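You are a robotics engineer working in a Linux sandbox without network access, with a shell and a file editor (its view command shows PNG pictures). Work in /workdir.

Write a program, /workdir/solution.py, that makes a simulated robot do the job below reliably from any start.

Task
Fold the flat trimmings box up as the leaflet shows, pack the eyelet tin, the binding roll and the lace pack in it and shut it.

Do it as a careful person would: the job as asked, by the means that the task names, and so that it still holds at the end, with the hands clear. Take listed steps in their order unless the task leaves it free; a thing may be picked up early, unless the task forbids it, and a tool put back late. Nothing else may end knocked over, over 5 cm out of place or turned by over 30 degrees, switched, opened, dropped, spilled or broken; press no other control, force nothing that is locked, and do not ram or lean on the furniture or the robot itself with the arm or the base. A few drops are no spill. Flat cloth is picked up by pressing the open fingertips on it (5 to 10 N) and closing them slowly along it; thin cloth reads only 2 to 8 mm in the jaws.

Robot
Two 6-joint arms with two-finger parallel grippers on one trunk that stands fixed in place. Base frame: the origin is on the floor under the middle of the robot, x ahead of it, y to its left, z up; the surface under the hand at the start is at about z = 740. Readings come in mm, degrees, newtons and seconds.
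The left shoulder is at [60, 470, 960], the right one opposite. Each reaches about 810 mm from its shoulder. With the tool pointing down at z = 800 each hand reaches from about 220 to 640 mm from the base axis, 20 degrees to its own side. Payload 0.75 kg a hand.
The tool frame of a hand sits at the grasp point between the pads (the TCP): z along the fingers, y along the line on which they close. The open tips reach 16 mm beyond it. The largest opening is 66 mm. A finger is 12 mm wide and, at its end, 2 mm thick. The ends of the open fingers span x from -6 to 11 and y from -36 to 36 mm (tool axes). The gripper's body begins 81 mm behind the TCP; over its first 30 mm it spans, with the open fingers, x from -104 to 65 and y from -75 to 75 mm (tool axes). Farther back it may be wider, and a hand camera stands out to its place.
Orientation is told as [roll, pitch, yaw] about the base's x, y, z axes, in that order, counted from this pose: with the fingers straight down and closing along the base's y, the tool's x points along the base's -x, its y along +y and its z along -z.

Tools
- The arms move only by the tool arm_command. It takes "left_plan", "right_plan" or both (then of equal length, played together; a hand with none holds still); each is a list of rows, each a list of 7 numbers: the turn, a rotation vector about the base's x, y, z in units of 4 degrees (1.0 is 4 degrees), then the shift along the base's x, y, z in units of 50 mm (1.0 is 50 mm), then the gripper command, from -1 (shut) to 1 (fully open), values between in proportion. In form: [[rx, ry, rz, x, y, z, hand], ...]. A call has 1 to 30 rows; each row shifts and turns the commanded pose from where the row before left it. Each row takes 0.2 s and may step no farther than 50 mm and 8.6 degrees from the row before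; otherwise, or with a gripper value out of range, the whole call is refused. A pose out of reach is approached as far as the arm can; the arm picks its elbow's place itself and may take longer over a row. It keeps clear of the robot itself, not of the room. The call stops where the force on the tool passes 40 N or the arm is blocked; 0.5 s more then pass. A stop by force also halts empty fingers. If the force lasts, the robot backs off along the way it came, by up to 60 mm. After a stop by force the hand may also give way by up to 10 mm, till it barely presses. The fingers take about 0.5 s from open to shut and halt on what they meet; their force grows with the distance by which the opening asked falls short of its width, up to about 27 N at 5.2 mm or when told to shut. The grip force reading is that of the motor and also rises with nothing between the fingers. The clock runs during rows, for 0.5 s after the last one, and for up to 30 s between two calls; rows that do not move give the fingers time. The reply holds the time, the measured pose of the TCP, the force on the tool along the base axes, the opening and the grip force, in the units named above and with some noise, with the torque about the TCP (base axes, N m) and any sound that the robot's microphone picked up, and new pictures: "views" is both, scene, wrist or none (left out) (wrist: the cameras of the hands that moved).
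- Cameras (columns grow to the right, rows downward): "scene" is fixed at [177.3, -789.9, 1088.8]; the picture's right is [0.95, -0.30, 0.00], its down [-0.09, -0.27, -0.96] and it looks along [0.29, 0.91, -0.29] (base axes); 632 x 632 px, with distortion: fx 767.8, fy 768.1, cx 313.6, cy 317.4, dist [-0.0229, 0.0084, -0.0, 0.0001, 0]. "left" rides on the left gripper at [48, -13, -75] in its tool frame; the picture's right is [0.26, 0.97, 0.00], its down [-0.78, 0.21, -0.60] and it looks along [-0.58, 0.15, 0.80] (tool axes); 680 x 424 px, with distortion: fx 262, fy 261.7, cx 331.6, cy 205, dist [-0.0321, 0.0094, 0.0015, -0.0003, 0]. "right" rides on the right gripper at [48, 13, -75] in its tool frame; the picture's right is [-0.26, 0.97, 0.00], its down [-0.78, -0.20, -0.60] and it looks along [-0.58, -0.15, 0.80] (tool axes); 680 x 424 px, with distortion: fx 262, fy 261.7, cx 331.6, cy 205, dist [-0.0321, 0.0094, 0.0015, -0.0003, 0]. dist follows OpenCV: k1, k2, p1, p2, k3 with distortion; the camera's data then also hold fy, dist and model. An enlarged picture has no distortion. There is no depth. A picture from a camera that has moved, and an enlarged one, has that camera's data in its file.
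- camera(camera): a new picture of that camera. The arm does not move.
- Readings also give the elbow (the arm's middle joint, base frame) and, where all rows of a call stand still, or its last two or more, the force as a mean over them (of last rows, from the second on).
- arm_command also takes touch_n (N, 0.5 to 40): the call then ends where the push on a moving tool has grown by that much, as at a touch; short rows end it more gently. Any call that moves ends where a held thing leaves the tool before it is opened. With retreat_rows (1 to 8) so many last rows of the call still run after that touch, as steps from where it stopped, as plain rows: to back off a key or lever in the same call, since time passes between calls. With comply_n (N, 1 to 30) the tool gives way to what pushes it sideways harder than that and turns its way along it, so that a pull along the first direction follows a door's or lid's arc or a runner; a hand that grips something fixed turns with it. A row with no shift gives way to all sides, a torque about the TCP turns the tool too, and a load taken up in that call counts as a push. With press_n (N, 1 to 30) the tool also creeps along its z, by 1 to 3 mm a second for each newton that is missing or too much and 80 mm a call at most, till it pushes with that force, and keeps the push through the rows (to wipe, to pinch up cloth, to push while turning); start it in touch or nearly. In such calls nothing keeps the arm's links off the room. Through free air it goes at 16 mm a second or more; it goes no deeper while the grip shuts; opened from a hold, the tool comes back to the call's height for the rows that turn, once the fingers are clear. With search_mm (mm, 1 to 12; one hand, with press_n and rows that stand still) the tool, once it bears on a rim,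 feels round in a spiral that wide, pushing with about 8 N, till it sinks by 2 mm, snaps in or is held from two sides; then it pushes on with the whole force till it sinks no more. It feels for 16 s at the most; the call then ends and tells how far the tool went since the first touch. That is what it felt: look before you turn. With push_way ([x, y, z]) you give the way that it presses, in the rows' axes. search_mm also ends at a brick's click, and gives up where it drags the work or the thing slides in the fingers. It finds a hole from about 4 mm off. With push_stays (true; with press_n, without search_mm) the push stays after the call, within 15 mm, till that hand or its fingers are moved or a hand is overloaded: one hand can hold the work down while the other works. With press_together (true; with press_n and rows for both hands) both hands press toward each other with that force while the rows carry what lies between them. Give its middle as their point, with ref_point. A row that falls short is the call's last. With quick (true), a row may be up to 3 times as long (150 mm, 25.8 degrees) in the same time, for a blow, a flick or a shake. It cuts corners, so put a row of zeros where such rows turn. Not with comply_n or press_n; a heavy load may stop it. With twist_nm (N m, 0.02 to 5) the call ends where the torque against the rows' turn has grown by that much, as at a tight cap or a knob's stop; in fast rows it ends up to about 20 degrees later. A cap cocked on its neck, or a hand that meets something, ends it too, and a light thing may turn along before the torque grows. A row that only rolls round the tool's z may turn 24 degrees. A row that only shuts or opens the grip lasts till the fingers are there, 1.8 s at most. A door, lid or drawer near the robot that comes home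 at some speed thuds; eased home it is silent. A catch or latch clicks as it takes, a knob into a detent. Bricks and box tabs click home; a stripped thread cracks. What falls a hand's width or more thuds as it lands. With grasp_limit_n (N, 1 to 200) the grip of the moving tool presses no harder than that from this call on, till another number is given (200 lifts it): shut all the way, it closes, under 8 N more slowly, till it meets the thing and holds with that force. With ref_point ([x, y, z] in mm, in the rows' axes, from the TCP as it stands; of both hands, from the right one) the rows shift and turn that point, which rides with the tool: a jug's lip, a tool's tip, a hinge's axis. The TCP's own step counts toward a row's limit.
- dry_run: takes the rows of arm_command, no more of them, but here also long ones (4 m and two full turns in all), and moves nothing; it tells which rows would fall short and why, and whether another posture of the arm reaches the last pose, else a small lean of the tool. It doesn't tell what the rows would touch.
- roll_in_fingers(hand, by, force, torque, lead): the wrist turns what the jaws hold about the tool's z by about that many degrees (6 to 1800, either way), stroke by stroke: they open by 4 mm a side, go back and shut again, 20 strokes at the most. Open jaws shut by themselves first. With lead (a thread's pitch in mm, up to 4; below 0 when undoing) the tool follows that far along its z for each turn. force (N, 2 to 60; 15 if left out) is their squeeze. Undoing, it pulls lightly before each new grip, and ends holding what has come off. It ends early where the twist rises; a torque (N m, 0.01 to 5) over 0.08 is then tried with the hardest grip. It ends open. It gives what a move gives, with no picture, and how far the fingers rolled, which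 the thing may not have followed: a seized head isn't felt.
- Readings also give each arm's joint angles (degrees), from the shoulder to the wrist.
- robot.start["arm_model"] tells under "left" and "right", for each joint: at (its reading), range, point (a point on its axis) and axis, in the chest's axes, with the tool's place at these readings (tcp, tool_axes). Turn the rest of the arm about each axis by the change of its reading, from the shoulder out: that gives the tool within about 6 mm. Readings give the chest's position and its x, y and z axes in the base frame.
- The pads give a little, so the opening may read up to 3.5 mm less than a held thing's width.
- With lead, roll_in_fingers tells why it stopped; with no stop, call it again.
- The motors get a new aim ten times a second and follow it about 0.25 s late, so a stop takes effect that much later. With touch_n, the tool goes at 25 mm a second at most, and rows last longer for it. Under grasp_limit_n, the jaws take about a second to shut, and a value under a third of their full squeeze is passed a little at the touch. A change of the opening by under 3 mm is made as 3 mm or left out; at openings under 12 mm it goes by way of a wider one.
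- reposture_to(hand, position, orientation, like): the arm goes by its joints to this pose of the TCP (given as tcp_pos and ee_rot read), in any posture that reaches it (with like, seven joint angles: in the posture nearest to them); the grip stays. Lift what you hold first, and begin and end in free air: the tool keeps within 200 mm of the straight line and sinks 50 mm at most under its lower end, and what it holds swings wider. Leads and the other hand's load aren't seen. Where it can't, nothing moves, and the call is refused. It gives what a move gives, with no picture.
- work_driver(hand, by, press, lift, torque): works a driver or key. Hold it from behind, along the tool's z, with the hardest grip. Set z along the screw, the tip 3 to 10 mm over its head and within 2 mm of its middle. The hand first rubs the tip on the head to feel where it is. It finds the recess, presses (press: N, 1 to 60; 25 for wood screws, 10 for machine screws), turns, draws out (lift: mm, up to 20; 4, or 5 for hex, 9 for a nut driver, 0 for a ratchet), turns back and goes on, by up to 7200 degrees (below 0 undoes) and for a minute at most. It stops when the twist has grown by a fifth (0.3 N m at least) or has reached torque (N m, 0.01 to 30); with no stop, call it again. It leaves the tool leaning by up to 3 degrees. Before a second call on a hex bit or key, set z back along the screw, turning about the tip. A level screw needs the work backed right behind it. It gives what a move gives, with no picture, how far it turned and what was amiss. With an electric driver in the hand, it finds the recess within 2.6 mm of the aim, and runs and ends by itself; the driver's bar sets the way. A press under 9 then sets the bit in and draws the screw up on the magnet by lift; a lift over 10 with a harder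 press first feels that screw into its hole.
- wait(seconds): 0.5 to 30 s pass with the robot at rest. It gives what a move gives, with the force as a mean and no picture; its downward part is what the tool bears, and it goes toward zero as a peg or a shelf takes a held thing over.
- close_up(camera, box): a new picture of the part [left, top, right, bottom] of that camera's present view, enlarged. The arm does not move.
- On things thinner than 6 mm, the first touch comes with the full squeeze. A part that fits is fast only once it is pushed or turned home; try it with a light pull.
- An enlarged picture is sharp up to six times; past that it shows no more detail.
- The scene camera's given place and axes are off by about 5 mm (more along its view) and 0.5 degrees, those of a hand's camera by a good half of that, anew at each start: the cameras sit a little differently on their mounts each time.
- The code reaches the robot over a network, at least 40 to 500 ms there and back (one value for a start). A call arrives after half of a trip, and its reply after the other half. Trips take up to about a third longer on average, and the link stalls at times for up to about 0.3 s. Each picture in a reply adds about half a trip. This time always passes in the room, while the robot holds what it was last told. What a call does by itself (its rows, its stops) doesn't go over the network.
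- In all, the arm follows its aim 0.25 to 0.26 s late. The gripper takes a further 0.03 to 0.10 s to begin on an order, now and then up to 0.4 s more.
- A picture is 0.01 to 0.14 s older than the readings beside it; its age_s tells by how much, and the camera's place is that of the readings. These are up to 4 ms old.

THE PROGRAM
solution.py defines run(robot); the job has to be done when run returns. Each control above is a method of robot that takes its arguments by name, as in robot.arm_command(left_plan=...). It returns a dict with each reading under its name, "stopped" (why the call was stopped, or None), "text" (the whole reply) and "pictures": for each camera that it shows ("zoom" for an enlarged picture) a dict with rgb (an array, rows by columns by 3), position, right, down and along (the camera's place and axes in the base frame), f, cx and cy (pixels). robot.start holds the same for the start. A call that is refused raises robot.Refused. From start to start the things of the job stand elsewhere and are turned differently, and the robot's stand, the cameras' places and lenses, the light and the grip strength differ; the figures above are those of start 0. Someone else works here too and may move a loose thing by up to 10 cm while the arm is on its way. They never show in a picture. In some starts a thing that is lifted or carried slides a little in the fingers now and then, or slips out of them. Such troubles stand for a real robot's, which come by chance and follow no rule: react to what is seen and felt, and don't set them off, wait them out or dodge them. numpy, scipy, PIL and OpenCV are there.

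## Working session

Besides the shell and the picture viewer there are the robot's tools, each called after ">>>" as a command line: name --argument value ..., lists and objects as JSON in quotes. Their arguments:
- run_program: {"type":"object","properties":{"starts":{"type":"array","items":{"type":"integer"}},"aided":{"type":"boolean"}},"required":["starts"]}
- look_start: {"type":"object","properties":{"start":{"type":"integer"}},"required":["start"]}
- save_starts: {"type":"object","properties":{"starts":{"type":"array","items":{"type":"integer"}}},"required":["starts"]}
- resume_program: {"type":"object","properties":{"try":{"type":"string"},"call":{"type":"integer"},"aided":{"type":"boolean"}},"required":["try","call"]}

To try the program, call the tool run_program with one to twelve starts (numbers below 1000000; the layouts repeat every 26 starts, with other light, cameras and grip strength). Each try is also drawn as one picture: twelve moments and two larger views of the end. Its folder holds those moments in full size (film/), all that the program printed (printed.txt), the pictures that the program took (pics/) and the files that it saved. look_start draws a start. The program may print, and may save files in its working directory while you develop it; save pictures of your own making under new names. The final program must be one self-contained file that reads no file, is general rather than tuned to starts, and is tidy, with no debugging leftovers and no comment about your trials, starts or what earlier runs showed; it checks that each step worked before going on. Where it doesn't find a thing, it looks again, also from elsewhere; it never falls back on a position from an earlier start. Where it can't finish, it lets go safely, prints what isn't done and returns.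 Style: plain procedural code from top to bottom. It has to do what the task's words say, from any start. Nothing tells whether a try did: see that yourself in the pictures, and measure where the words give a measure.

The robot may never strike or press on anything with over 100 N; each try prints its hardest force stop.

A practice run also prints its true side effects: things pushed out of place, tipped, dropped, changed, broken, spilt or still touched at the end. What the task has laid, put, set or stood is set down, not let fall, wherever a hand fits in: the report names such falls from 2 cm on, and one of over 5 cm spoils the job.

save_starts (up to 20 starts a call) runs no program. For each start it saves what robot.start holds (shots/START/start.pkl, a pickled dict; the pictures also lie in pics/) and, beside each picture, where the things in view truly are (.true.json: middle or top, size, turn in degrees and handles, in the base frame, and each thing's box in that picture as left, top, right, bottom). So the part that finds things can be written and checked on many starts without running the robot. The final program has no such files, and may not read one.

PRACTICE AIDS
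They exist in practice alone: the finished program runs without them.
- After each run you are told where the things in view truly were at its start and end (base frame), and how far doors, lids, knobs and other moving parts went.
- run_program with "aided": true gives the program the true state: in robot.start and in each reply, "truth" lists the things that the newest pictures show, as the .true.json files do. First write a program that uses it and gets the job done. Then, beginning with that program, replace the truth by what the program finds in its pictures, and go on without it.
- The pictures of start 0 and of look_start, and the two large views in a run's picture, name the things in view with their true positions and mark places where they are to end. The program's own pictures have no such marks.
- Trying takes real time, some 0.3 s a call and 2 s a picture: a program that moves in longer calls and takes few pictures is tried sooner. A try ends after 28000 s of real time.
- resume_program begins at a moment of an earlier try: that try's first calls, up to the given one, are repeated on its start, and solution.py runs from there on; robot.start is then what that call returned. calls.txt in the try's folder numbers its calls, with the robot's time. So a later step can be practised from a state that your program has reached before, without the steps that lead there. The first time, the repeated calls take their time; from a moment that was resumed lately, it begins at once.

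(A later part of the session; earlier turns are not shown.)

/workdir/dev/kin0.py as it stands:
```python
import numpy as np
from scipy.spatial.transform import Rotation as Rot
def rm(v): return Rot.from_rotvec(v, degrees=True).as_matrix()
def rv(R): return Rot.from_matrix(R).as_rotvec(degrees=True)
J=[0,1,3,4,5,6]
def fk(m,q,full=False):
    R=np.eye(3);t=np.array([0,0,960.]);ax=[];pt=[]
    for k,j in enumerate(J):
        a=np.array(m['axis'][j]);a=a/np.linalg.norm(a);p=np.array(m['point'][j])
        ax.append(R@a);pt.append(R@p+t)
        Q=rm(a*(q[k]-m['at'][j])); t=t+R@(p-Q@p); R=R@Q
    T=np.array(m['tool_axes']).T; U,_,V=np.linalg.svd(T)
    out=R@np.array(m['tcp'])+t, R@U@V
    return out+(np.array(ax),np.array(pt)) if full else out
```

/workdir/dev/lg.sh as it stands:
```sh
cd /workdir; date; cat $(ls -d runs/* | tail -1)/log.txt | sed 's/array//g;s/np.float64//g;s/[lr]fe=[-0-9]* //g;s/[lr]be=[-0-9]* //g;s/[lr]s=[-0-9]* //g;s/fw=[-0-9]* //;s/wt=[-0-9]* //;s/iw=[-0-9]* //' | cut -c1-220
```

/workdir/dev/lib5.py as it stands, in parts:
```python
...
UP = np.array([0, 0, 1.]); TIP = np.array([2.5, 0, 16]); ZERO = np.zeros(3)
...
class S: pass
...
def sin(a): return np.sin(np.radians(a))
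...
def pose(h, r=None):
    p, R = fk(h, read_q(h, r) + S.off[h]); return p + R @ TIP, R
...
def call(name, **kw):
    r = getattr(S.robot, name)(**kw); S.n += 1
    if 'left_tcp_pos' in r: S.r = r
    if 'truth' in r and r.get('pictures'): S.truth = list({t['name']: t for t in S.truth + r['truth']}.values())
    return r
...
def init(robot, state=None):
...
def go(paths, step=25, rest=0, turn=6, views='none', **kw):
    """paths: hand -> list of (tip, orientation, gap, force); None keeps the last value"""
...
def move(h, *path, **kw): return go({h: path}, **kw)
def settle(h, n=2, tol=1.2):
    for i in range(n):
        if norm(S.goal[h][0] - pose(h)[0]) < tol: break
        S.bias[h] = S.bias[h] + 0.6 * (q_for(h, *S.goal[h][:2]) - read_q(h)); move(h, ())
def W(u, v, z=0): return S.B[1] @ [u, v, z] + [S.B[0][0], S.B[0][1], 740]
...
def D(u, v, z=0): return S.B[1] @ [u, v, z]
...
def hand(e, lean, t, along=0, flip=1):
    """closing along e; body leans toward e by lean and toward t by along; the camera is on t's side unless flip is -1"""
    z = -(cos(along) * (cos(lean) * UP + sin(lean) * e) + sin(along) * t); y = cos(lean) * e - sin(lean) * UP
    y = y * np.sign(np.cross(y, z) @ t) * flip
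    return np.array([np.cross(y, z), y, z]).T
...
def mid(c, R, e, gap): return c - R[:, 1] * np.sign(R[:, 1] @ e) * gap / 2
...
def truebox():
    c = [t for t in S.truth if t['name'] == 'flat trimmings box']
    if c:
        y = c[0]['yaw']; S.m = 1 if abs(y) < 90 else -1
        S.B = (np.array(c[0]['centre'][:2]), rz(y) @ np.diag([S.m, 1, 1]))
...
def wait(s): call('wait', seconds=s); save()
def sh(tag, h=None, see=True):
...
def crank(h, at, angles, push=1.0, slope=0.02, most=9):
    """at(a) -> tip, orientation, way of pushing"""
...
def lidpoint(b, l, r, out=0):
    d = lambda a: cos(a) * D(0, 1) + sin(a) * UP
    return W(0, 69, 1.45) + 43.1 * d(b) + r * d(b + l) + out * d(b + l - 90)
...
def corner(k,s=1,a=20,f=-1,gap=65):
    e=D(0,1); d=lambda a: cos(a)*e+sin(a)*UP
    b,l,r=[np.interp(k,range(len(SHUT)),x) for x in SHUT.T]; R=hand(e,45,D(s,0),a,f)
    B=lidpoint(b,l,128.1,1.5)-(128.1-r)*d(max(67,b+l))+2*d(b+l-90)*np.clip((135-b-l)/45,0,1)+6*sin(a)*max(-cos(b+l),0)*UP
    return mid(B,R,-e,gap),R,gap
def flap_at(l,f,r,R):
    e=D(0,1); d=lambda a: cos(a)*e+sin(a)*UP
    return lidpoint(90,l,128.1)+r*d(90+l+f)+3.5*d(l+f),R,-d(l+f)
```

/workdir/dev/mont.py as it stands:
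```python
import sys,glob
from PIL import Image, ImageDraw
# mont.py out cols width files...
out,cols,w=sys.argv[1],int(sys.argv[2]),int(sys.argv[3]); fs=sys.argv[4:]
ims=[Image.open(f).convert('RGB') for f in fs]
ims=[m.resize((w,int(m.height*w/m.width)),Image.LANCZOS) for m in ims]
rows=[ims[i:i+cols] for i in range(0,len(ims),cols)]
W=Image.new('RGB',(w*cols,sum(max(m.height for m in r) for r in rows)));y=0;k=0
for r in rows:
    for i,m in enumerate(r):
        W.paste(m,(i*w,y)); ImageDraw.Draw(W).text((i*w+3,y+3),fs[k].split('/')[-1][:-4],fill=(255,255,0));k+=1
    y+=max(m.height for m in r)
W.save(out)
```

>>> resume_program --try "079_start15" --call 686 --aided true

```text
start 15: the program ran to its end; ended at 1168 s after 28 calls; force stops 0; side effects: trim box lid is still touched; picture: runs/080_start15/film.png
truly, at the start (base frame, mm): flat trimmings box middle [474.0, -16.0, 741.0], turned -10.0 degrees; eyelet tin middle [379.0, 342.0, 748.0], turned -113.0 degrees; flat trimmings box inside top [475.0, -15.0, 743.0], turned -10.0 degrees; binding roll middle [629.0, 287.0, 748.0], turned 77.0 degrees; lace pack middle [426.0, -299.0, 748.0], turned 54.0 degrees; flat trimmings box lid flap middle [517.0, 238.0, 741.0], turned to 0.0 degrees (shut 90.0, open 0.0); flat trimmings box left lid wing middle [402.0, 177.0, 741.0], turned to 0.0 degrees (shut 90.0, open 0.0); flat trimmings box left front ear middle [348.0, -89.0, 741.0], turned to -0.0 degrees (shut 90.0, open 0.0); flat trimmings box lid middle [504.0, 158.0, 741.0], turned to 0.0 degrees (shut 90.0, open 0.0); flat trimmings box left side middle [363.0, 2.0, 741.0], turned to 0.0 degrees (shut 90.0, open 0.0); flat trimmings box front wall middle [459.0, -106.0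, 741.0], turned to -0.0 degrees (shut 90.0, open 0.0); flat trimmings box wall top middle [455.0, -130.0, 741.0], turned to -0.0 degrees (shut 90.0, open 0.0); flat trimmings box inner wall middle [451.0, -154.0, 741.0], turned to 0.0 degrees (shut 90.0, open 0.0); flat trimmings box left back ear middle [378.0, 91.0, 741.0], turned to 0.0 degrees (shut 90.0, open 0.0); flat trimmings box back wall middle [489.0, 73.0, 741.0], turned to -0.0 degrees (shut 90.0, open 0.0); flat trimmings box right lid wing middle [606.0, 143.0, 741.0], turned to 0.0 degrees (shut 90.0, open 0.0)
truly, at the end (base frame, mm): flat trimmings box middle [427.0, -41.0, 741.0], turned 29.0 degrees; eyelet tin middle [379.0, 342.0, 748.0], turned -113.0 degrees; binding roll middle [629.0, 287.0, 748.0], turned 77.0 degrees; flat trimmings box back wall middle [393.0, 19.0, 763.0], turned to 90.2 degrees (shut 90.0, open 0.0); flat trimmings box lid flap middle [457.0, -95.0, 819.0], turned to 68.1 degrees (shut 90.0, open 0.0); flat trimmings box wall top middle [459.0, -99.0, 785.0], turned to 89.8 degrees (shut 90.0, open 0.0); flat trimmings box right back ear middle [454.0, 49.0, 763.0], turned to 90.0 degrees (shut 90.0, open 0.0); flat trimmings box front wall middle [460.0, -102.0, 763.0], turned to 89.3 degrees (shut 90.0, open 0.0); flat trimmings box inner wall middle [457.0, -96.0, 763.0], turned to 89.3 degrees (shut 90.0, open 0.0); flat trimmings box lid middle [422.0, -33.0, 808.0], turned to 68.1 degrees (shut 90.0, open 0.0); flat trimmings box left back ear middle [336.0, -16.0, 763.0], turned to 89.7 degrees (shut 90.0, open 0.0); flat trimmings box right lid wing middle [501.0, 1.0, 794.0], turned to 93.9 degrees (shut 90.0, open 0.0); flat trimmings box right side middle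 [507.0, 3.0, 763.0], turned to 89.1 degrees (shut 90.0, open 0.0); flat trimmings box left lid wing middle [352.0, -82.0, 794.0], turned to 95.8 degrees (shut 90.0, open 0.0); leaflet middle [880.0, -48.0, 873.0], turned -90.0 degrees
truly, parts that move: flat trimmings box lid flap turns from 90 (shut) to 0 (open) degrees: 0 at the start, 0 to 125.9 on the way, 68.1 at the end; flat trimmings box left lid wing turns from 90 (shut) to 0 (open) degrees: 0 at the start, 0 to 95.9 on the way, 95.8 at the end; flat trimmings box left front ear turns from 90 (shut) to 0 (open) degrees: -0 at the start, -0 to -0 on the way, -0 at the end; flat trimmings box lid turns from 90 (shut) to 0 (open) degrees: 0 at the start, 0 to 68.1 on the way, 68.1 at the end; flat trimmings box left side turns from 90 (shut) to 0 (open) degrees: 0 at the start, 0 to 90.2 on the way, 90 at the end; flat trimmings box front wall turns from 90 (shut) to 0 (open) degrees: -0 at the start, -0 to 89.7 on the way, 89.3 at the end; flat trimmings box wall top turns from 90 (shut) to 0 (open) degrees: -0 at the start, -0 to 89.8 on the way, 89.8 at the end; flat trimmings box inner wall turns from 90 (shut) to 0 (open) degrees: 0 at the start, 0 to 92 on the way, 89.3 at the end
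```

```bash
bash /workdir/dev/lg.sh
```

```text
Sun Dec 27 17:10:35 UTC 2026
688 off r [  -2.5 -107.    77. ]  err [ 0.2 -0.1 -0. ] g 0.0 15.7 rlw=94 bw=91 l=45 lf=59 llw=96 [423 -34 741  30   0]
691 6 l [-2.2 84.2 20.4] [-1.1 37.9 67.2] err [-1.3 -0.9  2.1] g 65.8 1.7 rlw=94 bw=91 l=57 lf=59 llw=96 [425 -39 741  29   0]
693 near r [  2.9 -69.7  88.5]  err [ 1.1 -5.3  0.6] g 0.0 15.8 rlw=94 bw=90 l=57 lf=67 llw=96 [425 -39 741  29   0]
695 (52, (1.0)) r [  2.4 -67.   82. ]  err [ 0.6 -4.1 -0.5] g 0.0 16.3 rlw=94 bw=90 l=58 lf=73 llw=96 [425 -39 741  29   0]
697 (64, (1.7)) r [  1.5 -64.8  76.5]  err [-1.1 -4.1 -1.3] g 0.0 16.5 rlw=94 bw=90 l=59 lf=78 llw=96 [424 -39 741  29   0]
699 (76, (2.1)) r [  0.9 -59.1  71.3]  err [-1.7 -1.9 -2.2] g 0.0 15.5 rlw=94 bw=90 l=59 lf=91 llw=96 [424 -39 741  29   0]
701 (88, (2.5)) r [  1.5 -52.9  69.5]  err [-0.1 -0.5 -0.7] g 0.0 15.7 rlw=94 bw=90 l=59 lf=100 llw=96 [425 -39 741  29   0]
703 (98, (2.6)) r [  1.4 -47.5  67.3]  err [-0.2  0.8 -0.8] g 0.0 16.0 rlw=94 bw=90 l=59 lf=109 llw=96 [425 -39 741  29   0]
705 (106, (2.9)) r [  1.1 -44.6  66.5]  err [-0.3  0.2 -0.6] g 0.0 15.4 rlw=94 bw=90 l=59 lf=114 llw=96 [425 -39 741  29   0]
707 72 r [  1.9 -43.1  61.8]  err [0.4 2.9 1.6] g 0.0 16.2 rlw=94 bw=90 l=60 lf=120 llw=96 [425 -39 741  29   0]
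707 72 l [-1.5 84.5 18.4] [-0.8 38.5 64.6] err [-0.8  0.7  2.6] g 65.1 0.0 rlw=94 bw=90 l=60 lf=120 llw=96 [425 -39 741  29   0]
709 76 r [  0.7 -41.7  56. ]  err [-0.4  3.8  1.6] g 0.0 15.6 rlw=94 bw=91 l=63 lf=124 llw=96 [426 -40 741  29   0]
709 76 l [-1.5 83.  16.1] [-1.3 37.  62.7] err [-0.6 -1.2  3.5] g 65.5 0.9 rlw=94 bw=91 l=63 lf=124 llw=96 [426 -40 741  29   0]
711 80 r [  0.8 -41.3  51.5]  err [-0.8  4.2  1.9] g 0.0 15.6 rlw=94 bw=91 l=66 lf=126 llw=96 [426 -41 741  29   0]
711 80 l [-1.2 82.9 14.2] [-0.8 37.1 61.1] err [-0.8 -1.3  4.8] g 65.6 0.8 rlw=94 bw=91 l=66 lf=126 llw=96 [426 -41 741  29   0]
714 away r [  0.4 -80.9  70.3]  err [-0.2 -0.2 -1.1] g 0.0 15.9 rlw=94 bw=90 l=68 lf=68 llw=96 [427 -41 741  29   0]
```

```bash
cd /workdir/dev; cat > e53.py <<'EOF'
def run(robot):
    init(robot,'/workdir/runs/080_start15/state714.pkl'); truebox(); S.verbose=1
    h='right'
    move('left',corner(6),step=8); settle('left',1); sh(6,'left'); truebox()
    R=hand(D(0,-1),45,D(-1,0),20,1)
    move(h,(flap_at(68,40,27,R)[0]+D(0,-6,0),R),flap_at(68,55,26,R)[:2],step=8); sh('near',h)
    F=crank(h,lambda a: flap_at(68,a,26,R),[70,84,96,104],0.8,0.03,6)
    for l,k,r in ((72,6.33,24),(76,6.67,21),(80,7,17)):
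        p,R,n=flap_at(l,104,r,R)
        go({'left':[corner(k)],h:[(p,R,0,F*n)]},step=4); settle('left',1); sh(l,h); sh(l,'left',False)
    call('camera',camera='right')
    move(h,(None,None,None,ZERO),(pose(h)[0]+D(0,-40,20),),step=8); sh('away',h)
    move('left',corner(8),step=4); sh(8,'left')
    p=W(0,-50,46); R=hand(D(0,-1),25,D(-1,0),20,1)
    move(h,(W(0,-90,90),),(p+30*UP,R),step=8); move(h,(p,),(None,None,None,-6*UP),(),(),step=4); sh('pressed',h)
    move('left',(S.goal['left'][0]+D(0,40,40),),step=8); sh('left off',h)
    move(h,(None,None,None,ZERO),(pose(h)[0]+40*UP,),step=4); sh('off',h); wait(5); sh('later',h); wait(20); sh('later',h)
    call('camera',camera='right')
EOF
cat lib5.py e53.py > ../solution.py
```

```text
(no output)
```

>>> resume_program --try "080_start15" --call 714 --aided true

```text
start 15: the program ran to its end; ended at 1231 s after 39 calls; force stops 0; side effects: trim box lid is still touched; picture: runs/081_start15/film.png
truly, at the start (base frame, mm): flat trimmings box middle [474.0, -16.0, 741.0], turned -10.0 degrees; eyelet tin middle [379.0, 342.0, 748.0], turned -113.0 degrees; flat trimmings box inside top [475.0, -15.0, 743.0], turned -10.0 degrees; binding roll middle [629.0, 287.0, 748.0], turned 77.0 degrees; lace pack middle [426.0, -299.0, 748.0], turned 54.0 degrees; flat trimmings box lid flap middle [517.0, 238.0, 741.0], turned to 0.0 degrees (shut 90.0, open 0.0); flat trimmings box left lid wing middle [402.0, 177.0, 741.0], turned to 0.0 degrees (shut 90.0, open 0.0); flat trimmings box left front ear middle [348.0, -89.0, 741.0], turned to -0.0 degrees (shut 90.0, open 0.0); flat trimmings box lid middle [504.0, 158.0, 741.0], turned to 0.0 degrees (shut 90.0, open 0.0); flat trimmings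 box left side middle [363.0, 2.0, 741.0], turned to 0.0 degrees (shut 90.0, open 0.0); flat trimmings box front wall middle [459.0, -106.0, 741.0], turned to -0.0 degrees (shut 90.0, open 0.0); flat trimmings box wall top middle [455.0, -130.0, 741.0], turned to -0.0 degrees (shut 90.0, open 0.0); flat trimmings box inner wall middle [451.0, -154.0, 741.0], turned to 0.0 degrees (shut 90.0, open 0.0); flat trimmings box left back ear middle [378.0, 91.0, 741.0], turned to 0.0 degrees (shut 90.0, open 0.0); flat trimmings box back wall middle [489.0, 73.0, 741.0], turned to -0.0 degrees (shut 90.0, open 0.0); flat trimmings box right lid wing middle [606.0, 143.0, 741.0], turned to 0.0 degrees (shut 90.0, open 0.0)
truly, at the end (base frame, mm): eyelet tin middle [379.0, 342.0, 748.0], turned -113.0 degrees; binding roll middle [629.0, 287.0, 748.0], turned 77.0 degrees; flat trimmings box lid flap middle [467.0, -120.0, 840.0], turned to 31.7 degrees (shut 90.0, open 0.0); flat trimmings box lid middle [434.0, -54.0, 813.0], turned to 70.0 degrees (shut 90.0, open 0.0); flat trimmings box back wall middle [409.0, -4.0, 763.0], turned to 83.5 degrees (shut 90.0, open 0.0); flat trimmings box inner wall middle [469.0, -124.0, 763.0], turned to 89.3 degrees (shut 90.0, open 0.0); flat trimmings box right lid wing middle [515.0, -24.0, 800.0], turned to 93.8 degrees (shut 90.0, open 0.0); flat trimmings box right side middle [524.0, -27.0, 763.0], turned to 89.1 degrees (shut 90.0, open 0.0); leaflet middle [880.0, -48.0, 873.0], turned -90.0 degrees
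truly, parts that move: flat trimmings box lid flap turns from 90 (shut) to 0 (open) degrees: 0 at the start, 0 to 125.9 on the way, 31.7 at the end; flat trimmings box left lid wing turns from 90 (shut) to 0 (open) degrees: 0 at the start, 0 to 0 on the way, 0 at the end; flat trimmings box left front ear turns from 90 (shut) to 0 (open) degrees: -0 at the start, -0 to -0 on the way, -0 at the end; flat trimmings box lid turns from 90 (shut) to 0 (open) degrees: 0 at the start, 0 to 89.6 on the way, 70 at the end; flat trimmings box left side turns from 90 (shut) to 0 (open) degrees: 0 at the start, 0 to 90 on the way, 90 at the end; flat trimmings box front wall turns from 90 (shut) to 0 (open) degrees: -0 at the start, -0 to 89.3 on the way, 89.3 at the end; flat trimmings box wall top turns from 90 (shut) to 0 (open) degrees: -0 at the start, -0 to 89.8 on the way, 89.7 at the end; flat trimmings box inner wall turns from 90 (shut) to 0 (open) degrees: 0 at the start, 0 to 89.3 on the way, 89.3 at the end
```

```bash
bash /workdir/dev/lg.sh
```

```text
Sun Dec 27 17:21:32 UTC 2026
717 6 l [-0.6 84.4 19.2] [-0.5 38.4 65.2] err [-0.5  0.3  0.5] g 65.1 0.3 rlw=94 bw=90 l=60 lf=71 llw=96 [432 -50 741  29   0]
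719 near r [ -0.6 -75.3  79.8]  err [-0.6 -1.8 -1.5] g 0.0 15.7 rlw=94 bw=90 l=60 lf=71 llw=96 [432 -50 741  29   0]
721 (70, (0.5)) r [  0.6 -67.2  75.3]  err [ 0.1  1.7 -0.3] g 0.0 15.8 rlw=94 bw=90 l=60 lf=72 llw=96 [432 -51 741  29   0]
723 (84, (1.0)) r [ -0.3 -64.9  70.9]  err [-0.8 -0.7 -0.3] g 0.0 16.2 rlw=94 bw=90 l=60 lf=75 llw=96 [432 -51 741  29   0]
725 (96, (1.4)) r [ -0.5 -59.5  68.5]  err [-0.1 -0.6  0. ] g 0.0 15.7 rlw=94 bw=90 l=59 lf=86 llw=96 [433 -51 741  29   0]
727 (104, (1.7)) r [  0.2 -55.5  66.6]  err [ 0.6 -0.  -0.7] g 0.0 15.5 rlw=94 bw=90 l=59 lf=94 llw=96 [433 -51 741  29   0]
730 72 r [ -0.7 -44.4  59.6]  err [-1.4  0.6 -0.8] g 0.0 15.4 rlw=94 bw=91 l=60 lf=114 llw=96 [439 -61 741  27   0]
730 72 l [-2.  84.2 18.6] [-0.6 38.1 64.9] err [ 1.6 -1.5  2.8] g 65.3 0.6 rlw=94 bw=91 l=60 lf=114 llw=96 [439 -61 741  27   0]
733 76 r [ -0.  -45.2  53.6]  err [-1.3 -0.3 -0.9] g 0.0 15.8 rlw=94 bw=91 l=62 lf=115 llw=96 [439 -62 741  27   0]
733 76 l [-1.7 83.3 16.2] [-0.1 37.  63.3] err [ 1.6 -2.4  3.9] g 66.0 1.9 rlw=94 bw=91 l=62 lf=115 llw=96 [439 -62 741  27   0]
736 80 r [  0.4 -46.9  46.6]  err [-1.6 -1.3 -3. ] g 0.0 15.4 rlw=94 bw=91 l=66 lf=114 llw=96 [439 -62 741  26   0]
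736 80 l [-3.1 81.8 14. ] [-0.8 35.7 61.2] err [ 1.6 -3.   4.7] g 66.0 2.2 rlw=94 bw=91 l=66 lf=114 llw=96 [439 -62 741  26   0]
739 away r [  0.2 -87.7  66.5]  err [-0.8 -0.9 -0.1] g 0.0 15.6 rlw=94 bw=86 l=84 lf=60 llw=96 [439 -62 741  27   0]
741 8 l [-2.8 80.1  4. ] [-1.2 33.7 50.9] err [ 0.9 -3.   3.9] g 66.0 2.6 rlw=94 bw=90 l=83 lf=51 llw=96 [439 -61 741  27   0]
744 pressed r [  0.5 -36.8  51.9]  err [0.  0.1 5.9] g 0.0 15.8 rlw=94 bw=88 l=90 lf=12 llw=96 [439 -61 741  27   0]
746 left off r [  0.5 -36.7  51.6]  err [-0.   0.3  5.6] g 0.0 15.4 rlw=94 bw=88 l=90 lf=10 llw=96 [439 -61 741  27   0]
748 off r [  1.2 -29.7  91.5]  err [-0.7 -0.1 -0.1] g 0.0 15.3 rlw=94 bw=84 l=73 lf=32 llw=96 [441 -68 741  27   0]
750 later r [  2.3 -29.3  94.4]  err [0.4 0.3 2.8] g 0.0 15.7 rlw=94 bw=84 l=72 lf=32 llw=96 [441 -68 741  27   0]
752 later r [  3.5 -28.9  99. ]  err [1.7 0.6 7.4] g 0.0 15.4 rlw=94 bw=84 l=70 lf=32 llw=96 [441 -68 741  27   0]
```

```bash
cd /workdir/dev; cat > e54.py <<'EOF'
def corner(l,r=58,lean=30,gap=65):
    e=D(0,1); R=hand(e,lean,D(1,0),20,-1)
    B=lidpoint(90,l,r,1.5)+6*sin(20)*UP
    return mid(B,R,-e,gap),R,gap,-2*UP
def run(robot):
    init(robot,'/workdir/runs/079_start15/state686.pkl'); truebox(); S.verbose=1
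    h='right'
    move('left',corner(48,48,38),corner(48,58),corner(52,58),step=5); sh('out','left')
    p,R=pose(h); R=S.goal[h][1]
    move(h,(p,None,None,ZERO),(p+D(0,-45,30),),step=8); sh('off',h)
    move('left',corner(60),corner(68),step=5); settle('left',1); sh(68,'left')
    R=hand(D(0,-1),45,D(-1,0),20,1)
    move(h,(flap_at(68,30,27,R)[0]+D(0,-10,0),R),flap_at(68,40,26,R)[:2],step=8); sh('near',h)
    F=crank(h,lambda a: flap_at(68,a,26,R),[52,64,76,88,98,106],0.5,0.03,6)
    for l,r,g in ((72,24,64),(76,21,63),(80,17,62)):
        p,R,n=flap_at(l,104,r,R)
        go({'left':[corner(l,gap=g)],h:[(p,R,0,F*n)]},step=4); settle('left',1); sh(l,h); sh(l,'left',False)
    call('camera',camera='right')
    move(h,(None,None,None,ZERO),(pose(h)[0]+D(0,-40,20),),step=8); sh('away',h)
EOF
cat lib5.py e54.py > ../solution.py
```

```text
(no output)
```

>>> resume_program --try "079_start15" --call 686 --aided true

```text
start 15: the program ran to its end; ended at 1174 s after 33 calls; force stops 0; side effects: trim box lid is still touched; picture: runs/082_start15/film.png
truly, at the start (base frame, mm): flat trimmings box middle [474.0, -16.0, 741.0], turned -10.0 degrees; eyelet tin middle [379.0, 342.0, 748.0], turned -113.0 degrees; flat trimmings box inside top [475.0, -15.0, 743.0], turned -10.0 degrees; binding roll middle [629.0, 287.0, 748.0], turned 77.0 degrees; lace pack middle [426.0, -299.0, 748.0], turned 54.0 degrees; flat trimmings box lid flap middle [517.0, 238.0, 741.0], turned to 0.0 degrees (shut 90.0, open 0.0); flat trimmings box left lid wing middle [402.0, 177.0, 741.0], turned to 0.0 degrees (shut 90.0, open 0.0); flat trimmings box left front ear middle [348.0, -89.0, 741.0], turned to -0.0 degrees (shut 90.0, open 0.0); flat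 trimmings box lid middle [504.0, 158.0, 741.0], turned to 0.0 degrees (shut 90.0, open 0.0); flat trimmings box left side middle [363.0, 2.0, 741.0], turned to 0.0 degrees (shut 90.0, open 0.0); flat trimmings box front wall middle [459.0, -106.0, 741.0], turned to -0.0 degrees (shut 90.0, open 0.0); flat trimmings box wall top middle [455.0, -130.0, 741.0], turned to -0.0 degrees (shut 90.0, open 0.0); flat trimmings box inner wall middle [451.0, -154.0, 741.0], turned to 0.0 degrees (shut 90.0, open 0.0); flat trimmings box left back ear middle [378.0, 91.0, 741.0], turned to 0.0 degrees (shut 90.0, open 0.0); flat trimmings box back wall middle [489.0, 73.0, 741.0], turned to -0.0 degrees (shut 90.0, open 0.0); flat trimmings box right lid wing middle [606.0, 143.0, 741.0], turned to 0.0 degrees (shut 90.0, open 0.0)
truly, at the end (base frame, mm): eyelet tin middle [379.0, 342.0, 748.0], turned -113.0 degrees; binding roll middle [629.0, 287.0, 748.0], turned 77.0 degrees; lace pack middle [426.0, -299.0, 748.0], turned 54.0 degrees; flat trimmings box back wall middle [395.0, 18.0, 763.0], turned to 89.4 degrees (shut 90.0, open 0.0); flat trimmings box lid flap middle [452.0, -95.0, 801.0], turned to 95.1 degrees (shut 90.0, open 0.0); flat trimmings box wall top middle [456.0, -103.0, 785.0], turned to 90.5 degrees (shut 90.0, open 0.0); flat trimmings box lid middle [423.0, -37.0, 801.0], turned to 75.5 degrees (shut 90.0, open 0.0); flat trimmings box front wall middle [457.0, -106.0, 763.0], turned to 89.3 degrees (shut 90.0, open 0.0); flat trimmings box inner wall middle [454.0, -100.0, 763.0], turned to 88.6 degrees (shut 90.0, open 0.0); flat trimmings box right lid wing middle [503.0, -5.0, 786.0], turned to 93.9 degrees (shut 90.0, open 0.0); flat trimmings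 box right side middle [508.0, -3.0, 763.0], turned to 89.2 degrees (shut 90.0, open 0.0); leaflet middle [880.0, -48.0, 873.0], turned -90.0 degrees
truly, parts that move: flat trimmings box lid flap turns from 90 (shut) to 0 (open) degrees: 0 at the start, 0 to 133.7 on the way, 95.1 at the end; flat trimmings box left lid wing turns from 90 (shut) to 0 (open) degrees: 0 at the start, 0 to 0 on the way, 0 at the end; flat trimmings box left front ear turns from 90 (shut) to 0 (open) degrees: -0 at the start, -0 to -0 on the way, -0 at the end; flat trimmings box lid turns from 90 (shut) to 0 (open) degrees: 0 at the start, 0 to 75.5 on the way, 75.5 at the end; flat trimmings box left side turns from 90 (shut) to 0 (open) degrees: 0 at the start, 0 to 0 on the way, 0 at the end; flat trimmings box front wall turns from 90 (shut) to 0 (open) degrees: -0 at the start, -0 to 90.1 on the way, 89.3 at the end; flat trimmings box wall top turns from 90 (shut) to 0 (open) degrees: -0 at the start, -0 to 90.5 on the way, 90.5 at the end; flat trimmings box inner wall turns from 90 (shut) to 0 (open) degrees: 0 at the start, 0 to 89.3 on the way, 88.6 at the end
```

```bash
bash /workdir/dev/lg.sh
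```

```text
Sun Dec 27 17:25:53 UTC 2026
688 out l [-0.  83.5 47.7] [ 0.2 27.4 79.6] err [ 1.   2.6 -3.6] g 64.5 0.1 rlw=94 bw=91 l=53 lf=59 llw=96 [421 -30 745  30   3]
690 off r [  -1.  -103.1   77.4]  err [-1.1 -0.3  0.4] g 0.0 16.4 rlw=94 bw=90 l=46 lf=59 llw=96 [425 -39 741  29   0]
693 68 l [-2.1 87.7 37.1] [-1.3 30.9 69.7] err [-1.6 -0.2 -0.1] g 65.5 1.1 rlw=94 bw=91 l=59 lf=59 llw=96 [427 -44 741  29   0]
695 near r [  4.4 -70.3  86.6]  err [  2.4 -10.4  -1.2] g 0.0 15.7 rlw=94 bw=90 l=59 lf=71 llw=96 [427 -44 741  29   0]
697 (52, (1.2)) r [  3.9 -67.   80.8]  err [ 1.  -8.1 -1.8] g 0.0 16.0 rlw=94 bw=90 l=59 lf=81 llw=96 [426 -44 741  29   0]
699 (64, (2.1)) r [  4.5 -61.3  76.4]  err [ 0.7 -5.  -1.3] g 0.0 15.9 rlw=94 bw=90 l=60 lf=92 llw=96 [426 -44 741  28   0]
701 (76, (2.7)) r [  4.3 -55.5  72.8]  err [-0.2 -2.3 -0.8] g 0.0 15.7 rlw=94 bw=90 l=60 lf=103 llw=96 [425 -44 741  28   0]
703 (88, (2.7)) r [  4.1 -46.3  69.5]  err [-0.2  2.5 -0.7] g 0.0 16.0 rlw=94 bw=90 l=61 lf=118 llw=96 [425 -44 741  28   0]
705 (98, (2.6)) r [  3.9 -42.2  68.1]  err [-0.3  2.5 -0.1] g 0.0 15.6 rlw=94 bw=89 l=62 lf=125 llw=96 [425 -44 741  28   0]
707 (106, (2.7)) r [  4.3 -39.5  67.8]  err [0.2 1.7 0.8] g 0.0 15.8 rlw=94 bw=89 l=63 lf=129 llw=96 [425 -44 741  28   0]
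710 72 r [  5.1 -39.4  60. ]  err [ 0.2  3.8 -0.4] g 0.0 15.5 rlw=94 bw=91 l=66 lf=134 llw=96 [425 -44 741  27   0]
710 72 l [-4.3 84.5 32.5] [-1.1 28.6 64.9] err [-2.4 -0.1 -1.2] g 64.7 0.0 rlw=94 bw=91 l=66 lf=134 llw=96 [425 -44 741  27   0]
713 76 r [  3.6 -41.3  54. ]  err [-1.4  2.6 -0.6] g 0.0 15.8 rlw=94 bw=91 l=69 lf=131 llw=96 [425 -44 741  27   0]
713 76 l [-3.6 83.3 30.5] [-0.9 27.3 62.8] err [-2.   0.2  0.3] g 64.7 0.0 rlw=94 bw=91 l=69 lf=131 llw=96 [425 -44 741  27   0]
716 80 r [  4.8 -43.1  49.1]  err [-1.   1.5 -0.5] g 0.0 15.2 rlw=94 bw=91 l=71 lf=129 llw=96 [425 -44 741  26   0]
716 80 l [-3.7 79.6 29.6] [-0.7 26.7 60.8] err [-1.2 -0.5  2.5] g 61.5 0.1 rlw=94 bw=91 l=71 lf=129 llw=96 [425 -44 741  26   0]
719 away r [  5.1 -83.   68.8]  err [-0.1 -0.3 -0.2] g 0.0 15.8 rlw=94 bw=89 l=76 lf=95 llw=96 [426 -44 741  27   0]
```

```bash
cd /workdir/dev; cat > e55.py <<'EOF'
def run(robot):
    init(robot,'/workdir/runs/082_start15/state719.pkl'); truebox(); S.verbose=1
    h='right'
    p=W(0,-45,46); R=hand(D(0,-1),25,D(-1,0),20,1)
    move(h,(W(0,-85,100),),(p+45*UP,R),step=8); sh('over',h)
    for z in (25,18,10): move(h,(p+z*UP,None,None,-2*UP),step=4); sh(z,h)
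    move(h,(p,),(None,None,None,-6*UP),(),(),step=4); sh('pressed',h)
    move('left',(S.goal['left'][0]+D(0,40,40),None,None,ZERO),step=8); sh('left off',h); wait(5)
    move(h,(None,None,None,ZERO),(pose(h)[0]+60*UP,),step=4); sh('off',h); wait(5); sh('later',h); wait(20); sh('later',h)
    call('camera',camera='right')
EOF
cat lib5.py e55.py > ../solution.py
```

```text
(no output)
```

>>> resume_program --try "082_start15" --call 719 --aided true

```text
start 15: the program ran to its end; ended at 1225 s after 20 calls; force stops 0; side effects: none; picture: runs/083_start15/film.png
truly, at the start (base frame, mm): flat trimmings box middle [474.0, -16.0, 741.0], turned -10.0 degrees; eyelet tin middle [379.0, 342.0, 748.0], turned -113.0 degrees; flat trimmings box inside top [475.0, -15.0, 743.0], turned -10.0 degrees; binding roll middle [629.0, 287.0, 748.0], turned 77.0 degrees; lace pack middle [426.0, -299.0, 748.0], turned 54.0 degrees; flat trimmings box lid flap middle [517.0, 238.0, 741.0], turned to 0.0 degrees (shut 90.0, open 0.0); flat trimmings box left lid wing middle [402.0, 177.0, 741.0], turned to 0.0 degrees (shut 90.0, open 0.0); flat trimmings box left front ear middle [348.0, -89.0, 741.0], turned to -0.0 degrees (shut 90.0, open 0.0); flat trimmings box lid middle [504.0, 158.0, 741.0], turned to 0.0 degrees (shut 90.0, open 0.0); flat trimmings box left side middle [363.0, 2.0, 741.0], turned to 0.0 degrees (shut 90.0, open 0.0); flat trimmings box front wall middle [459.0, -106.0, 741.0], turned to -0.0 degrees (shut 90.0, open 0.0); flat trimmings box wall top middle [455.0, -130.0, 741.0], turned to -0.0 degrees (shut 90.0, open 0.0); flat trimmings box inner wall middle [451.0, -154.0, 741.0], turned to 0.0 degrees (shut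 90.0, open 0.0); flat trimmings box left back ear middle [378.0, 91.0, 741.0], turned to 0.0 degrees (shut 90.0, open 0.0); flat trimmings box back wall middle [489.0, 73.0, 741.0], turned to -0.0 degrees (shut 90.0, open 0.0); flat trimmings box right lid wing middle [606.0, 143.0, 741.0], turned to 0.0 degrees (shut 90.0, open 0.0)
truly, at the end (base frame, mm): eyelet tin middle [379.0, 342.0, 748.0], turned -113.0 degrees; flat trimmings box inside top [424.0, -43.0, 743.0], turned 26.0 degrees; binding roll middle [629.0, 287.0, 748.0], turned 77.0 degrees; flat trimmings box back wall middle [394.0, 19.0, 763.0], turned to 87.2 degrees (shut 90.0, open 0.0); flat trimmings box wall top middle [454.0, -103.0, 785.0], turned to 90.5 degrees (shut 90.0, open 0.0); flat trimmings box lid middle [422.0, -38.0, 783.0], turned to 94.5 degrees (shut 90.0, open 0.0); flat trimmings box lid flap middle [450.0, -96.0, 763.0], turned to 85.0 degrees (shut 90.0, open 0.0); flat trimmings box inner wall middle [452.0, -100.0, 763.0], turned to 88.6 degrees (shut 90.0, open 0.0); flat trimmings box front wall middle [456.0, -106.0, 763.0], turned to 89.3 degrees (shut 90.0, open 0.0); flat trimmings box right lid wing middle [500.0, -2.0, 766.0], turned to 93.8 degrees (shut 90.0, open 0.0); flat trimmings box left side middle [343.0, -85.0, 763.0], turned to 90.0 degrees (shut 90.0, open 0.0); flat trimmings box right side middle [507.0, -3.0, 763.0], turned to 89.5 degrees (shut 90.0, open 0.0); leaflet middle [880.0, -48.0, 873.0], turned -90.0 degrees
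truly, parts that move: flat trimmings box lid flap turns from 90 (shut) to 0 (open) degrees: 0 at the start, 0 to 133.7 on the way, 85 at the end; flat trimmings box left lid wing turns from 90 (shut) to 0 (open) degrees: 0 at the start, 0 to 0 on the way, 0 at the end; flat trimmings box left front ear turns from 90 (shut) to 0 (open) degrees: -0 at the start, -0 to -0 on the way, -0 at the end; flat trimmings box lid turns from 90 (shut) to 0 (open) degrees: 0 at the start, 0 to 94.5 on the way, 94.5 at the end; flat trimmings box left side turns from 90 (shut) to 0 (open) degrees: 0 at the start, 0 to 90 on the way, 90 at the end; flat trimmings box front wall turns from 90 (shut) to 0 (open) degrees: -0 at the start, -0 to 90.1 on the way, 89.3 at the end; flat trimmings box wall top turns from 90 (shut) to 0 (open) degrees: -0 at the start, -0 to 90.5 on the way, 90.5 at the end; flat trimmings box inner wall turns from 90 (shut) to 0 (open) degrees: 0 at the start, 0 to 89.3 on the way, 88.6 at the end
```

```bash
bash /workdir/dev/lg.sh
```

```text
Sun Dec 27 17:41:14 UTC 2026
721 over r [ -1.7 -44.7  89.9]  err [-0.8 -0.2 -1.1] g 0.0 15.8 rlw=94 bw=89 l=76 lf=95 llw=96 [427 -44 741  27   0]
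723 25 r [ -2.5 -46.3  68. ]  err [-3.3 -1.3 -3. ] g 0.0 15.7 rlw=94 bw=88 l=83 lf=93 llw=96 [426 -44 741  26   0]
725 18 r [ -2.1 -45.3  61.3]  err [-2.1 -0.3 -2.7] g 0.0 16.0 rlw=94 bw=86 l=87 lf=90 llw=96 [426 -44 741  27   0]
727 10 r [ -2.  -46.4  53.6]  err [-1.5 -0.5 -2.4] g 0.0 15.9 rlw=94 bw=87 l=90 lf=88 llw=96 [426 -43 741  27   0]
729 pressed r [ -2.  -46.7  45.7]  err [-1.5 -0.8 -0.3] g 0.0 15.8 rlw=94 bw=87 l=94 lf=86 llw=96 [426 -43 741  27   0]
731 left off r [ -1.2 -46.5  45.2]  err [-2.1 -1.  -0.8] g 0.0 16.5 rlw=94 bw=88 l=94 lf=86 llw=96 [425 -44 741  27   0]
734 off r [ -2.9 -45.9 103.6]  err [-1.8  0.7 -0.5] g 0.0 15.8 rlw=94 bw=87 l=94 lf=85 llw=96 [425 -44 741  26   0]
736 later r [ -1.9 -46.  106.3]  err [-0.8  0.6  2.3] g 0.0 15.4 rlw=94 bw=87 l=94 lf=85 llw=96 [425 -44 741  26   0]
738 later r [ -0.6 -45.8 111. ]  err [0.5 0.8 7. ] g 0.0 16.1 rlw=94 bw=87 l=94 lf=85 llw=96 [425 -44 741  26   0]
```

```bash
cd /workdir; ls runs/083_start15/pics | tail -3; ls runs/083_start15/film; python3 dev/mont.py /tmp/m.png 2 700 $(ls runs/083_start15/pics/*scene.png | tail -1) $(ls runs/083_start15/pics/*right.png | tail -1)
```

```text
812_scene.png
813_right.json
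813_right.png
00_1143s.png
01_1173s.png
02_1176s.png
03_1178s.png
04_1180s.png
05_1182s.png
06_1184s.png
07_1187s.png
08_1197s.png
09_1203s.png
10_1224s.png
11_1225s.png
```

View /tmp/m.png

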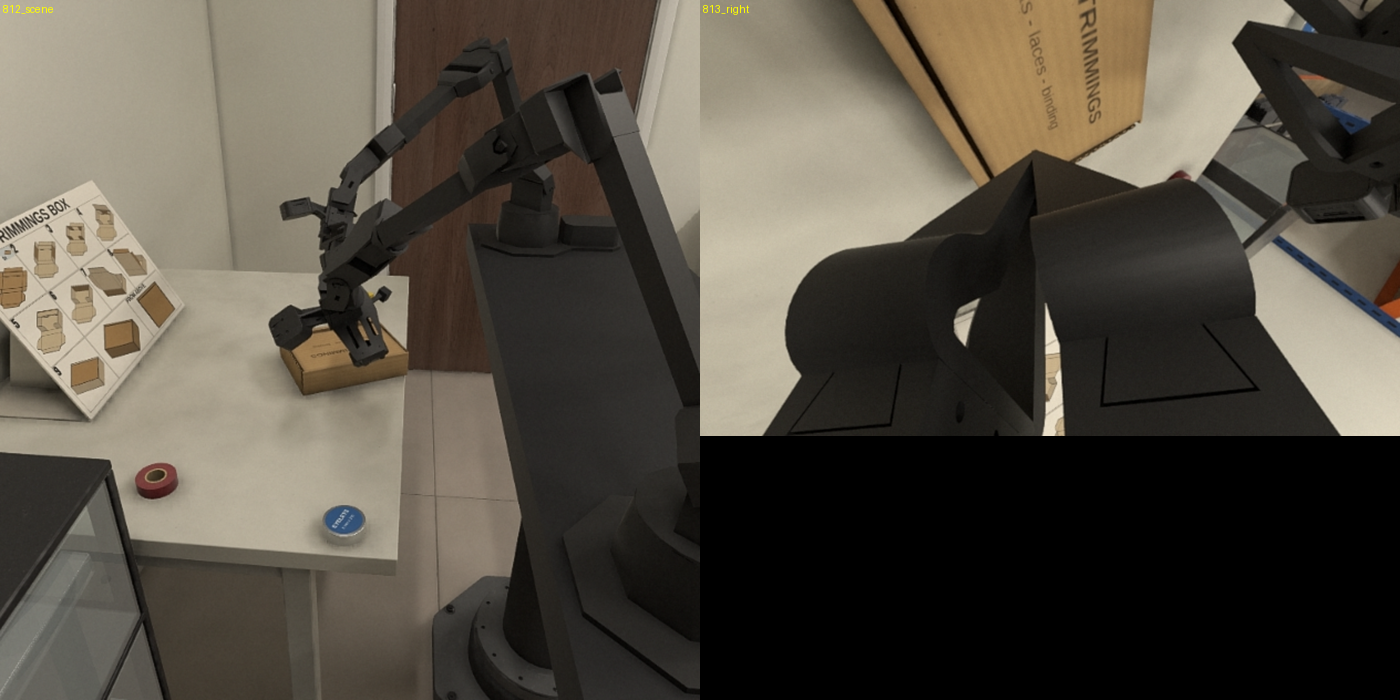

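```bash
cd /workdir/dev; cat fit0.py; echo ----; cat t2.py; echo ----; cat vis0.py; cat mont.py; python3 mont.py /tmp/m.png 4 480 $(for i in 0 1 2 3 4 5 6 7 8 9 10 11 12 13 14 15; do echo ../shots/$i/pics/000_scene.png; done)
```

```text
import numpy as np, cv2
from scipy.spatial.transform import Rotation as Rot
from scipy.optimize import least_squares
from scipy import ndimage as ndi
HALF=[(0,274.8),(70.2,274.8),(81.8,240.2),(87,240.2),(87,232.7),(122.2,219.4),(122.2,158.4),(115.9,143.5),(106.1,129.5),(95.3,119.1),(87,118),(87,112.3),(91.7,112.3),(91.7,66),(95,66),(95,114.8),(122.6,114.8),(132.6,95.6),(132.6,65.7),(134.7,65.7),(134.7,-65.7),(132.5,-65.7),(132.5,-103.2),(122.5,-122),(94.8,-122),(94.8,-66),(91.7,-66),(91.7,-112.1),(88.5,-112.1),(85.3,-160),(67.5,-160),(66,-163),(34.4,-163),(33,-160),(0,-160)]
SLOT=[(32,-60),(32,-65.8),(68.4,-65.8),(68.4,-60),(32,-60)]
def flat_samples(step=5):
    P=[];N=[];I=[]
    k=0
    for poly in (HALF,SLOT):
        for a,b in zip(poly[:-1],poly[1:]):
            a=np.array(a,float);b=np.array(b,float);L=np.linalg.norm(b-a);d=(b-a)/L;k+=1
            if L<4: continue
            n=np.array([-d[1],d[0]])
            m=max(1,int(L/step))
            for t in (np.arange(m)+.5)/m:
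                for s in (1,-1):
                    q=a+t*(b-a);P.append([q[0]*s,q[1],0]);N.append([n[0]*s,n[1],0]);I.append(k)
    return np.array(P),np.array(N),np.array(I)
FP,FN,FI=flat_samples()
def proj(c,P,p,A):
    q=(np.asarray(P,float)-p)@A.T; z=np.maximum(q[...,2],1e-3); x=q[...,0]/z; y=q[...,1]/z
    d=c.get('dist')
    if d is not None:
        r=np.minimum(x*x+y*y,4); k=1+d[0]*r+d[1]*r*r
        x,y=x*k+2*d[2]*x*y+d[3]*(r+2*x*x), y*k+d[2]*(r+2*y*y)+2*d[3]*x*y
    return np.stack([c['f']*x+c['cx'],c.get('fy',c['f'])*y+c['cy']],-1)
def feats(c):
    im=cv2.GaussianBlur(c['rgb'].astype(np.float32),(0,0),0.7)
    f=im[...,0]-im[...,2]
    g=im.max(2); ref=np.percentile(g,90)
    dark=cv2.morphologyEx((g<0.42*ref).astype(np.uint8),cv2.MORPH_OPEN,np.ones((11,11),np.uint8))
    return f,cv2.dilate(dark,np.ones((7,7),np.uint8))
def samp(f,xy): return ndi.map_coordinates(f,[xy[...,1],xy[...,0]],order=1,mode='nearest')
def fit_cam(c,B,p0,A0,sp=12,sr=4,ranges=(30,20,12,8,5,3,3),piv=None):
    f,dark=feats(c); H,W=f.shape
    P=FP@B[1].T+[B[0][0],B[0][1],742.9]; N=FN@B[1].T
    piv=p0 if piv is None else piv
    def pose(x):
        R=Rot.from_rotvec(x[3:],degrees=True).as_matrix(); return piv+R@(p0-piv)+x[:3],A0@R.T
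    x=np.zeros(6)
    for rg in ranges:
        p,A=pose(x); a=proj(c,P,p,A); t=proj(c,P+np.cross(N,[0,0,1]),p,A)-a; n=np.stack([-t[:,1],t[:,0]],1); n/=np.linalg.norm(n,axis=1)[:,None]+1e-9
        n*=np.sign(((proj(c,P+N,p,A)-a)*n).sum(1))[:,None]
        ok=(a[:,0]>3)&(a[:,0]<W-4)&(a[:,1]>3)&(a[:,1]<H-4)&(((P-p)@A[2])>20)
        if rg>8: ok&=~np.isin(FI,[13,14,15,25,26,27])
        s=np.arange(-rg-1,rg+1.01,0.5); xy=a[:,None]+s[None,:,None]*n[:,None]
        v=samp(f,xy); g=(v[:,:-4]-v[:,4:]); g[samp(dark.astype(np.float32),xy[:,2:-2])>0]=0
        g*=((xy[:,2:-2,0]>2)&(xy[:,2:-2,0]<W-3)&(xy[:,2:-2,1]>2)&(xy[:,2:-2,1]<H-3))
        s=s[2:-2]; j=(g*np.exp(-0.5*(s/rg)**2)).argmax(1); j=np.clip(j,1,len(s)-2); i=np.arange(len(j))
        g0,g1,g2=g[i,j-1],g[i,j],g[i,j+1]; off=s[j]+0.25*np.clip((g0-g2)/np.minimum(g0-2*g1+g2,-1e-6),-2,2)
        ok&=(g1>12)&(g0>0)&(g2>0)
        e=a+off[:,None]*n
        def res(x):
            r=((proj(c,P[ok],*pose(x))-e[ok])*n[ok]).sum(1); sc=max(rg/6,0.5)
            return np.r_[np.sign(r)*np.sqrt(np.log1p((r/sc)**2)),x[:3]/sp,x[3:]/sr]
        sol=least_squares(res,x,max_nfev=15); x=sol.x
    r=((proj(c,P[ok],*pose(x))-e[ok])*n[ok]).sum(1)
    return dict(pose=pose(x),x=x,r=r,ok=ok,e=e,info=sol.jac.T@sol.jac,P=P)
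----
from vis0 import load,boxf,cam_of,Image,np,cv2,pickle
from fit0 import *
from kin0 import *
B=boxf([474,-16,741],-10)
st=pickle.load(open('../shots/15/start.pkl','rb'))
L=[st]+pickle.load(open('../runs/005_start15/log.pkl','rb'))+pickle.load(open('../runs/006_start15/log.pkl','rb'))
R0=np.diag([-1.,1,-1])
for h in ('left','right'):
    D=[]
    for r in L:
        if h in r['pictures']:
            c=r['pictures'][h]; p,A=cam_of(c); o=fit_cam(c,B,p,A,piv=p+A[2]*80)
            q=np.array(r[h+'_joint angles'])[J]; P=np.array(r[h+'_tcp_pos']); R=Rot.from_euler('xyz',r[h+'_ee_rot'],degrees=True).as_matrix()@R0
            f=fk(st['arm_model'][h],q)
            D.append((q,P,R,p,A,o,np.array(r[h+'_wrist_force']))); 
    print(h,[np.round(R.T@(p-P),1) for q,P,R,p,A,o,F in D[:2]],[np.round(fk(st['arm_model'][h],d[0])[0]-d[1],1) for d in D[:4]])
    for mode in (0,1,2):
      def res(x,raw=False):
        out=[]
        for q,P,R,p,A,o,F in D:
            f0=fk(st['arm_model'][h],q,True)
            g=np.array([np.cross(f0[0]*.6+f0[3][4]*.4-f0[3][k],[0,0,-1])@f0[2][k] for k in range(6)])/300
            f1=fk(st['arm_model'][h],q+x[:6]+(x[12:18]*g if mode>0 else 0))
            dR=f1[1]@f0[1].T; Pn=P+f1[0]-f0[0]; Rn=dR@R
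            pc=Pn+Rn@(R.T@(p-P)+x[6:9]); An=(Rn@rm(x[9:12])@R.T@A.T).T
            if mode>1: pc=pc+x[18:21]
            Q=rm([0,0,x[21]]); pc=Q@(pc-B[0])+B[0]+[x[22],x[23],0]; An=An@Q.T
            e=np.r_[pc+An[2]*80-o['pose'][0]-o['pose'][1][2]*80,rv(An.T@o['pose'][1])]
            C=np.linalg.inv(o['info'])*4+np.diag([.5,.5,.5,.15,.15,.15])**2
            out.append(e if raw else np.linalg.solve(np.linalg.cholesky(C),e))
        return np.array(out) if raw else np.r_[np.ravel(out),x[:6]/4,x[6:9]/2,x[9:12]/.3,x[12:18]/2,x[18:21]/10,x[21:]/.3]
      s=least_squares(res,np.zeros(24)); print(mode,round(s.cost,1),s.x)
      if mode!=1: print(res(s.x,True))
----
import numpy as np, cv2, pickle, json
from PIL import Image
from scipy.spatial.transform import Rotation as Rot
np.set_printoptions(precision=1, suppress=True, linewidth=200)
def load(path):
    c=json.load(open(path[:-4]+'.json')); c['rgb']=np.array(Image.open(path).convert('RGB')); return c
def cam_of(c): return np.array(c['position'],float), np.array([c['right'],c['down'],c['along']],float)
def proj(c,P,pose=None):
    p,A=pose or cam_of(c)
    q=(np.asarray(P,float)-p)@A.T; x=q[...,0]/q[...,2]; y=q[...,1]/q[...,2]
    d=c.get('dist')
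    if d is not None:
        r=x*x+y*y; k=1+d[0]*r+d[1]*r*r
        x,y=x*k+2*d[2]*x*y+d[3]*(r+2*x*x), y*k+d[2]*(r+2*y*y)+2*d[3]*x*y
    return np.stack([c['f']*x+c['cx'],c.get('fy',c['f'])*y+c['cy']],-1)
def boxf(c,yaw):
    a=np.radians(yaw); return np.array(c,float),np.array([[np.cos(a),-np.sin(a),0],[np.sin(a),np.cos(a),0],[0,0,1]])
def rect(c,B,s=2,ext=(-160,160,-190,300),pose=None,z=743):
    u,v=np.meshgrid(np.arange(ext[0],ext[1],1/s),np.arange(ext[3],ext[2],-1/s))
    P=np.stack([u,v,0*u],-1)@B[1].T+[B[0][0],B[0][1],z]
    m=proj(c,P,pose).astype(np.float32)
    return cv2.remap(c['rgb'],m[...,0],m[...,1],cv2.INTER_CUBIC)
import sys,glob
from PIL import Image, ImageDraw
# mont.py out cols width files...
out,cols,w=sys.argv[1],int(sys.argv[2]),int(sys.argv[3]); fs=sys.argv[4:]
ims=[Image.open(f).convert('RGB') for f in fs]
ims=[m.resize((w,int(m.height*w/m.width)),Image.LANCZOS) for m in ims]
rows=[ims[i:i+cols] for i in range(0,len(ims),cols)]
W=Image.new('RGB',(w*cols,sum(max(m.height for m in r) for r in rows)));y=0;k=0
for r in rows:
    for i,m in enumerate(r):
        W.paste(m,(i*w,y)); ImageDraw.Draw(W).text((i*w+3,y+3),fs[k].split('/')[-1][:-4],fill=(255,255,0));k+=1
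    y+=max(m.height for m in r)
W.save(out)
```

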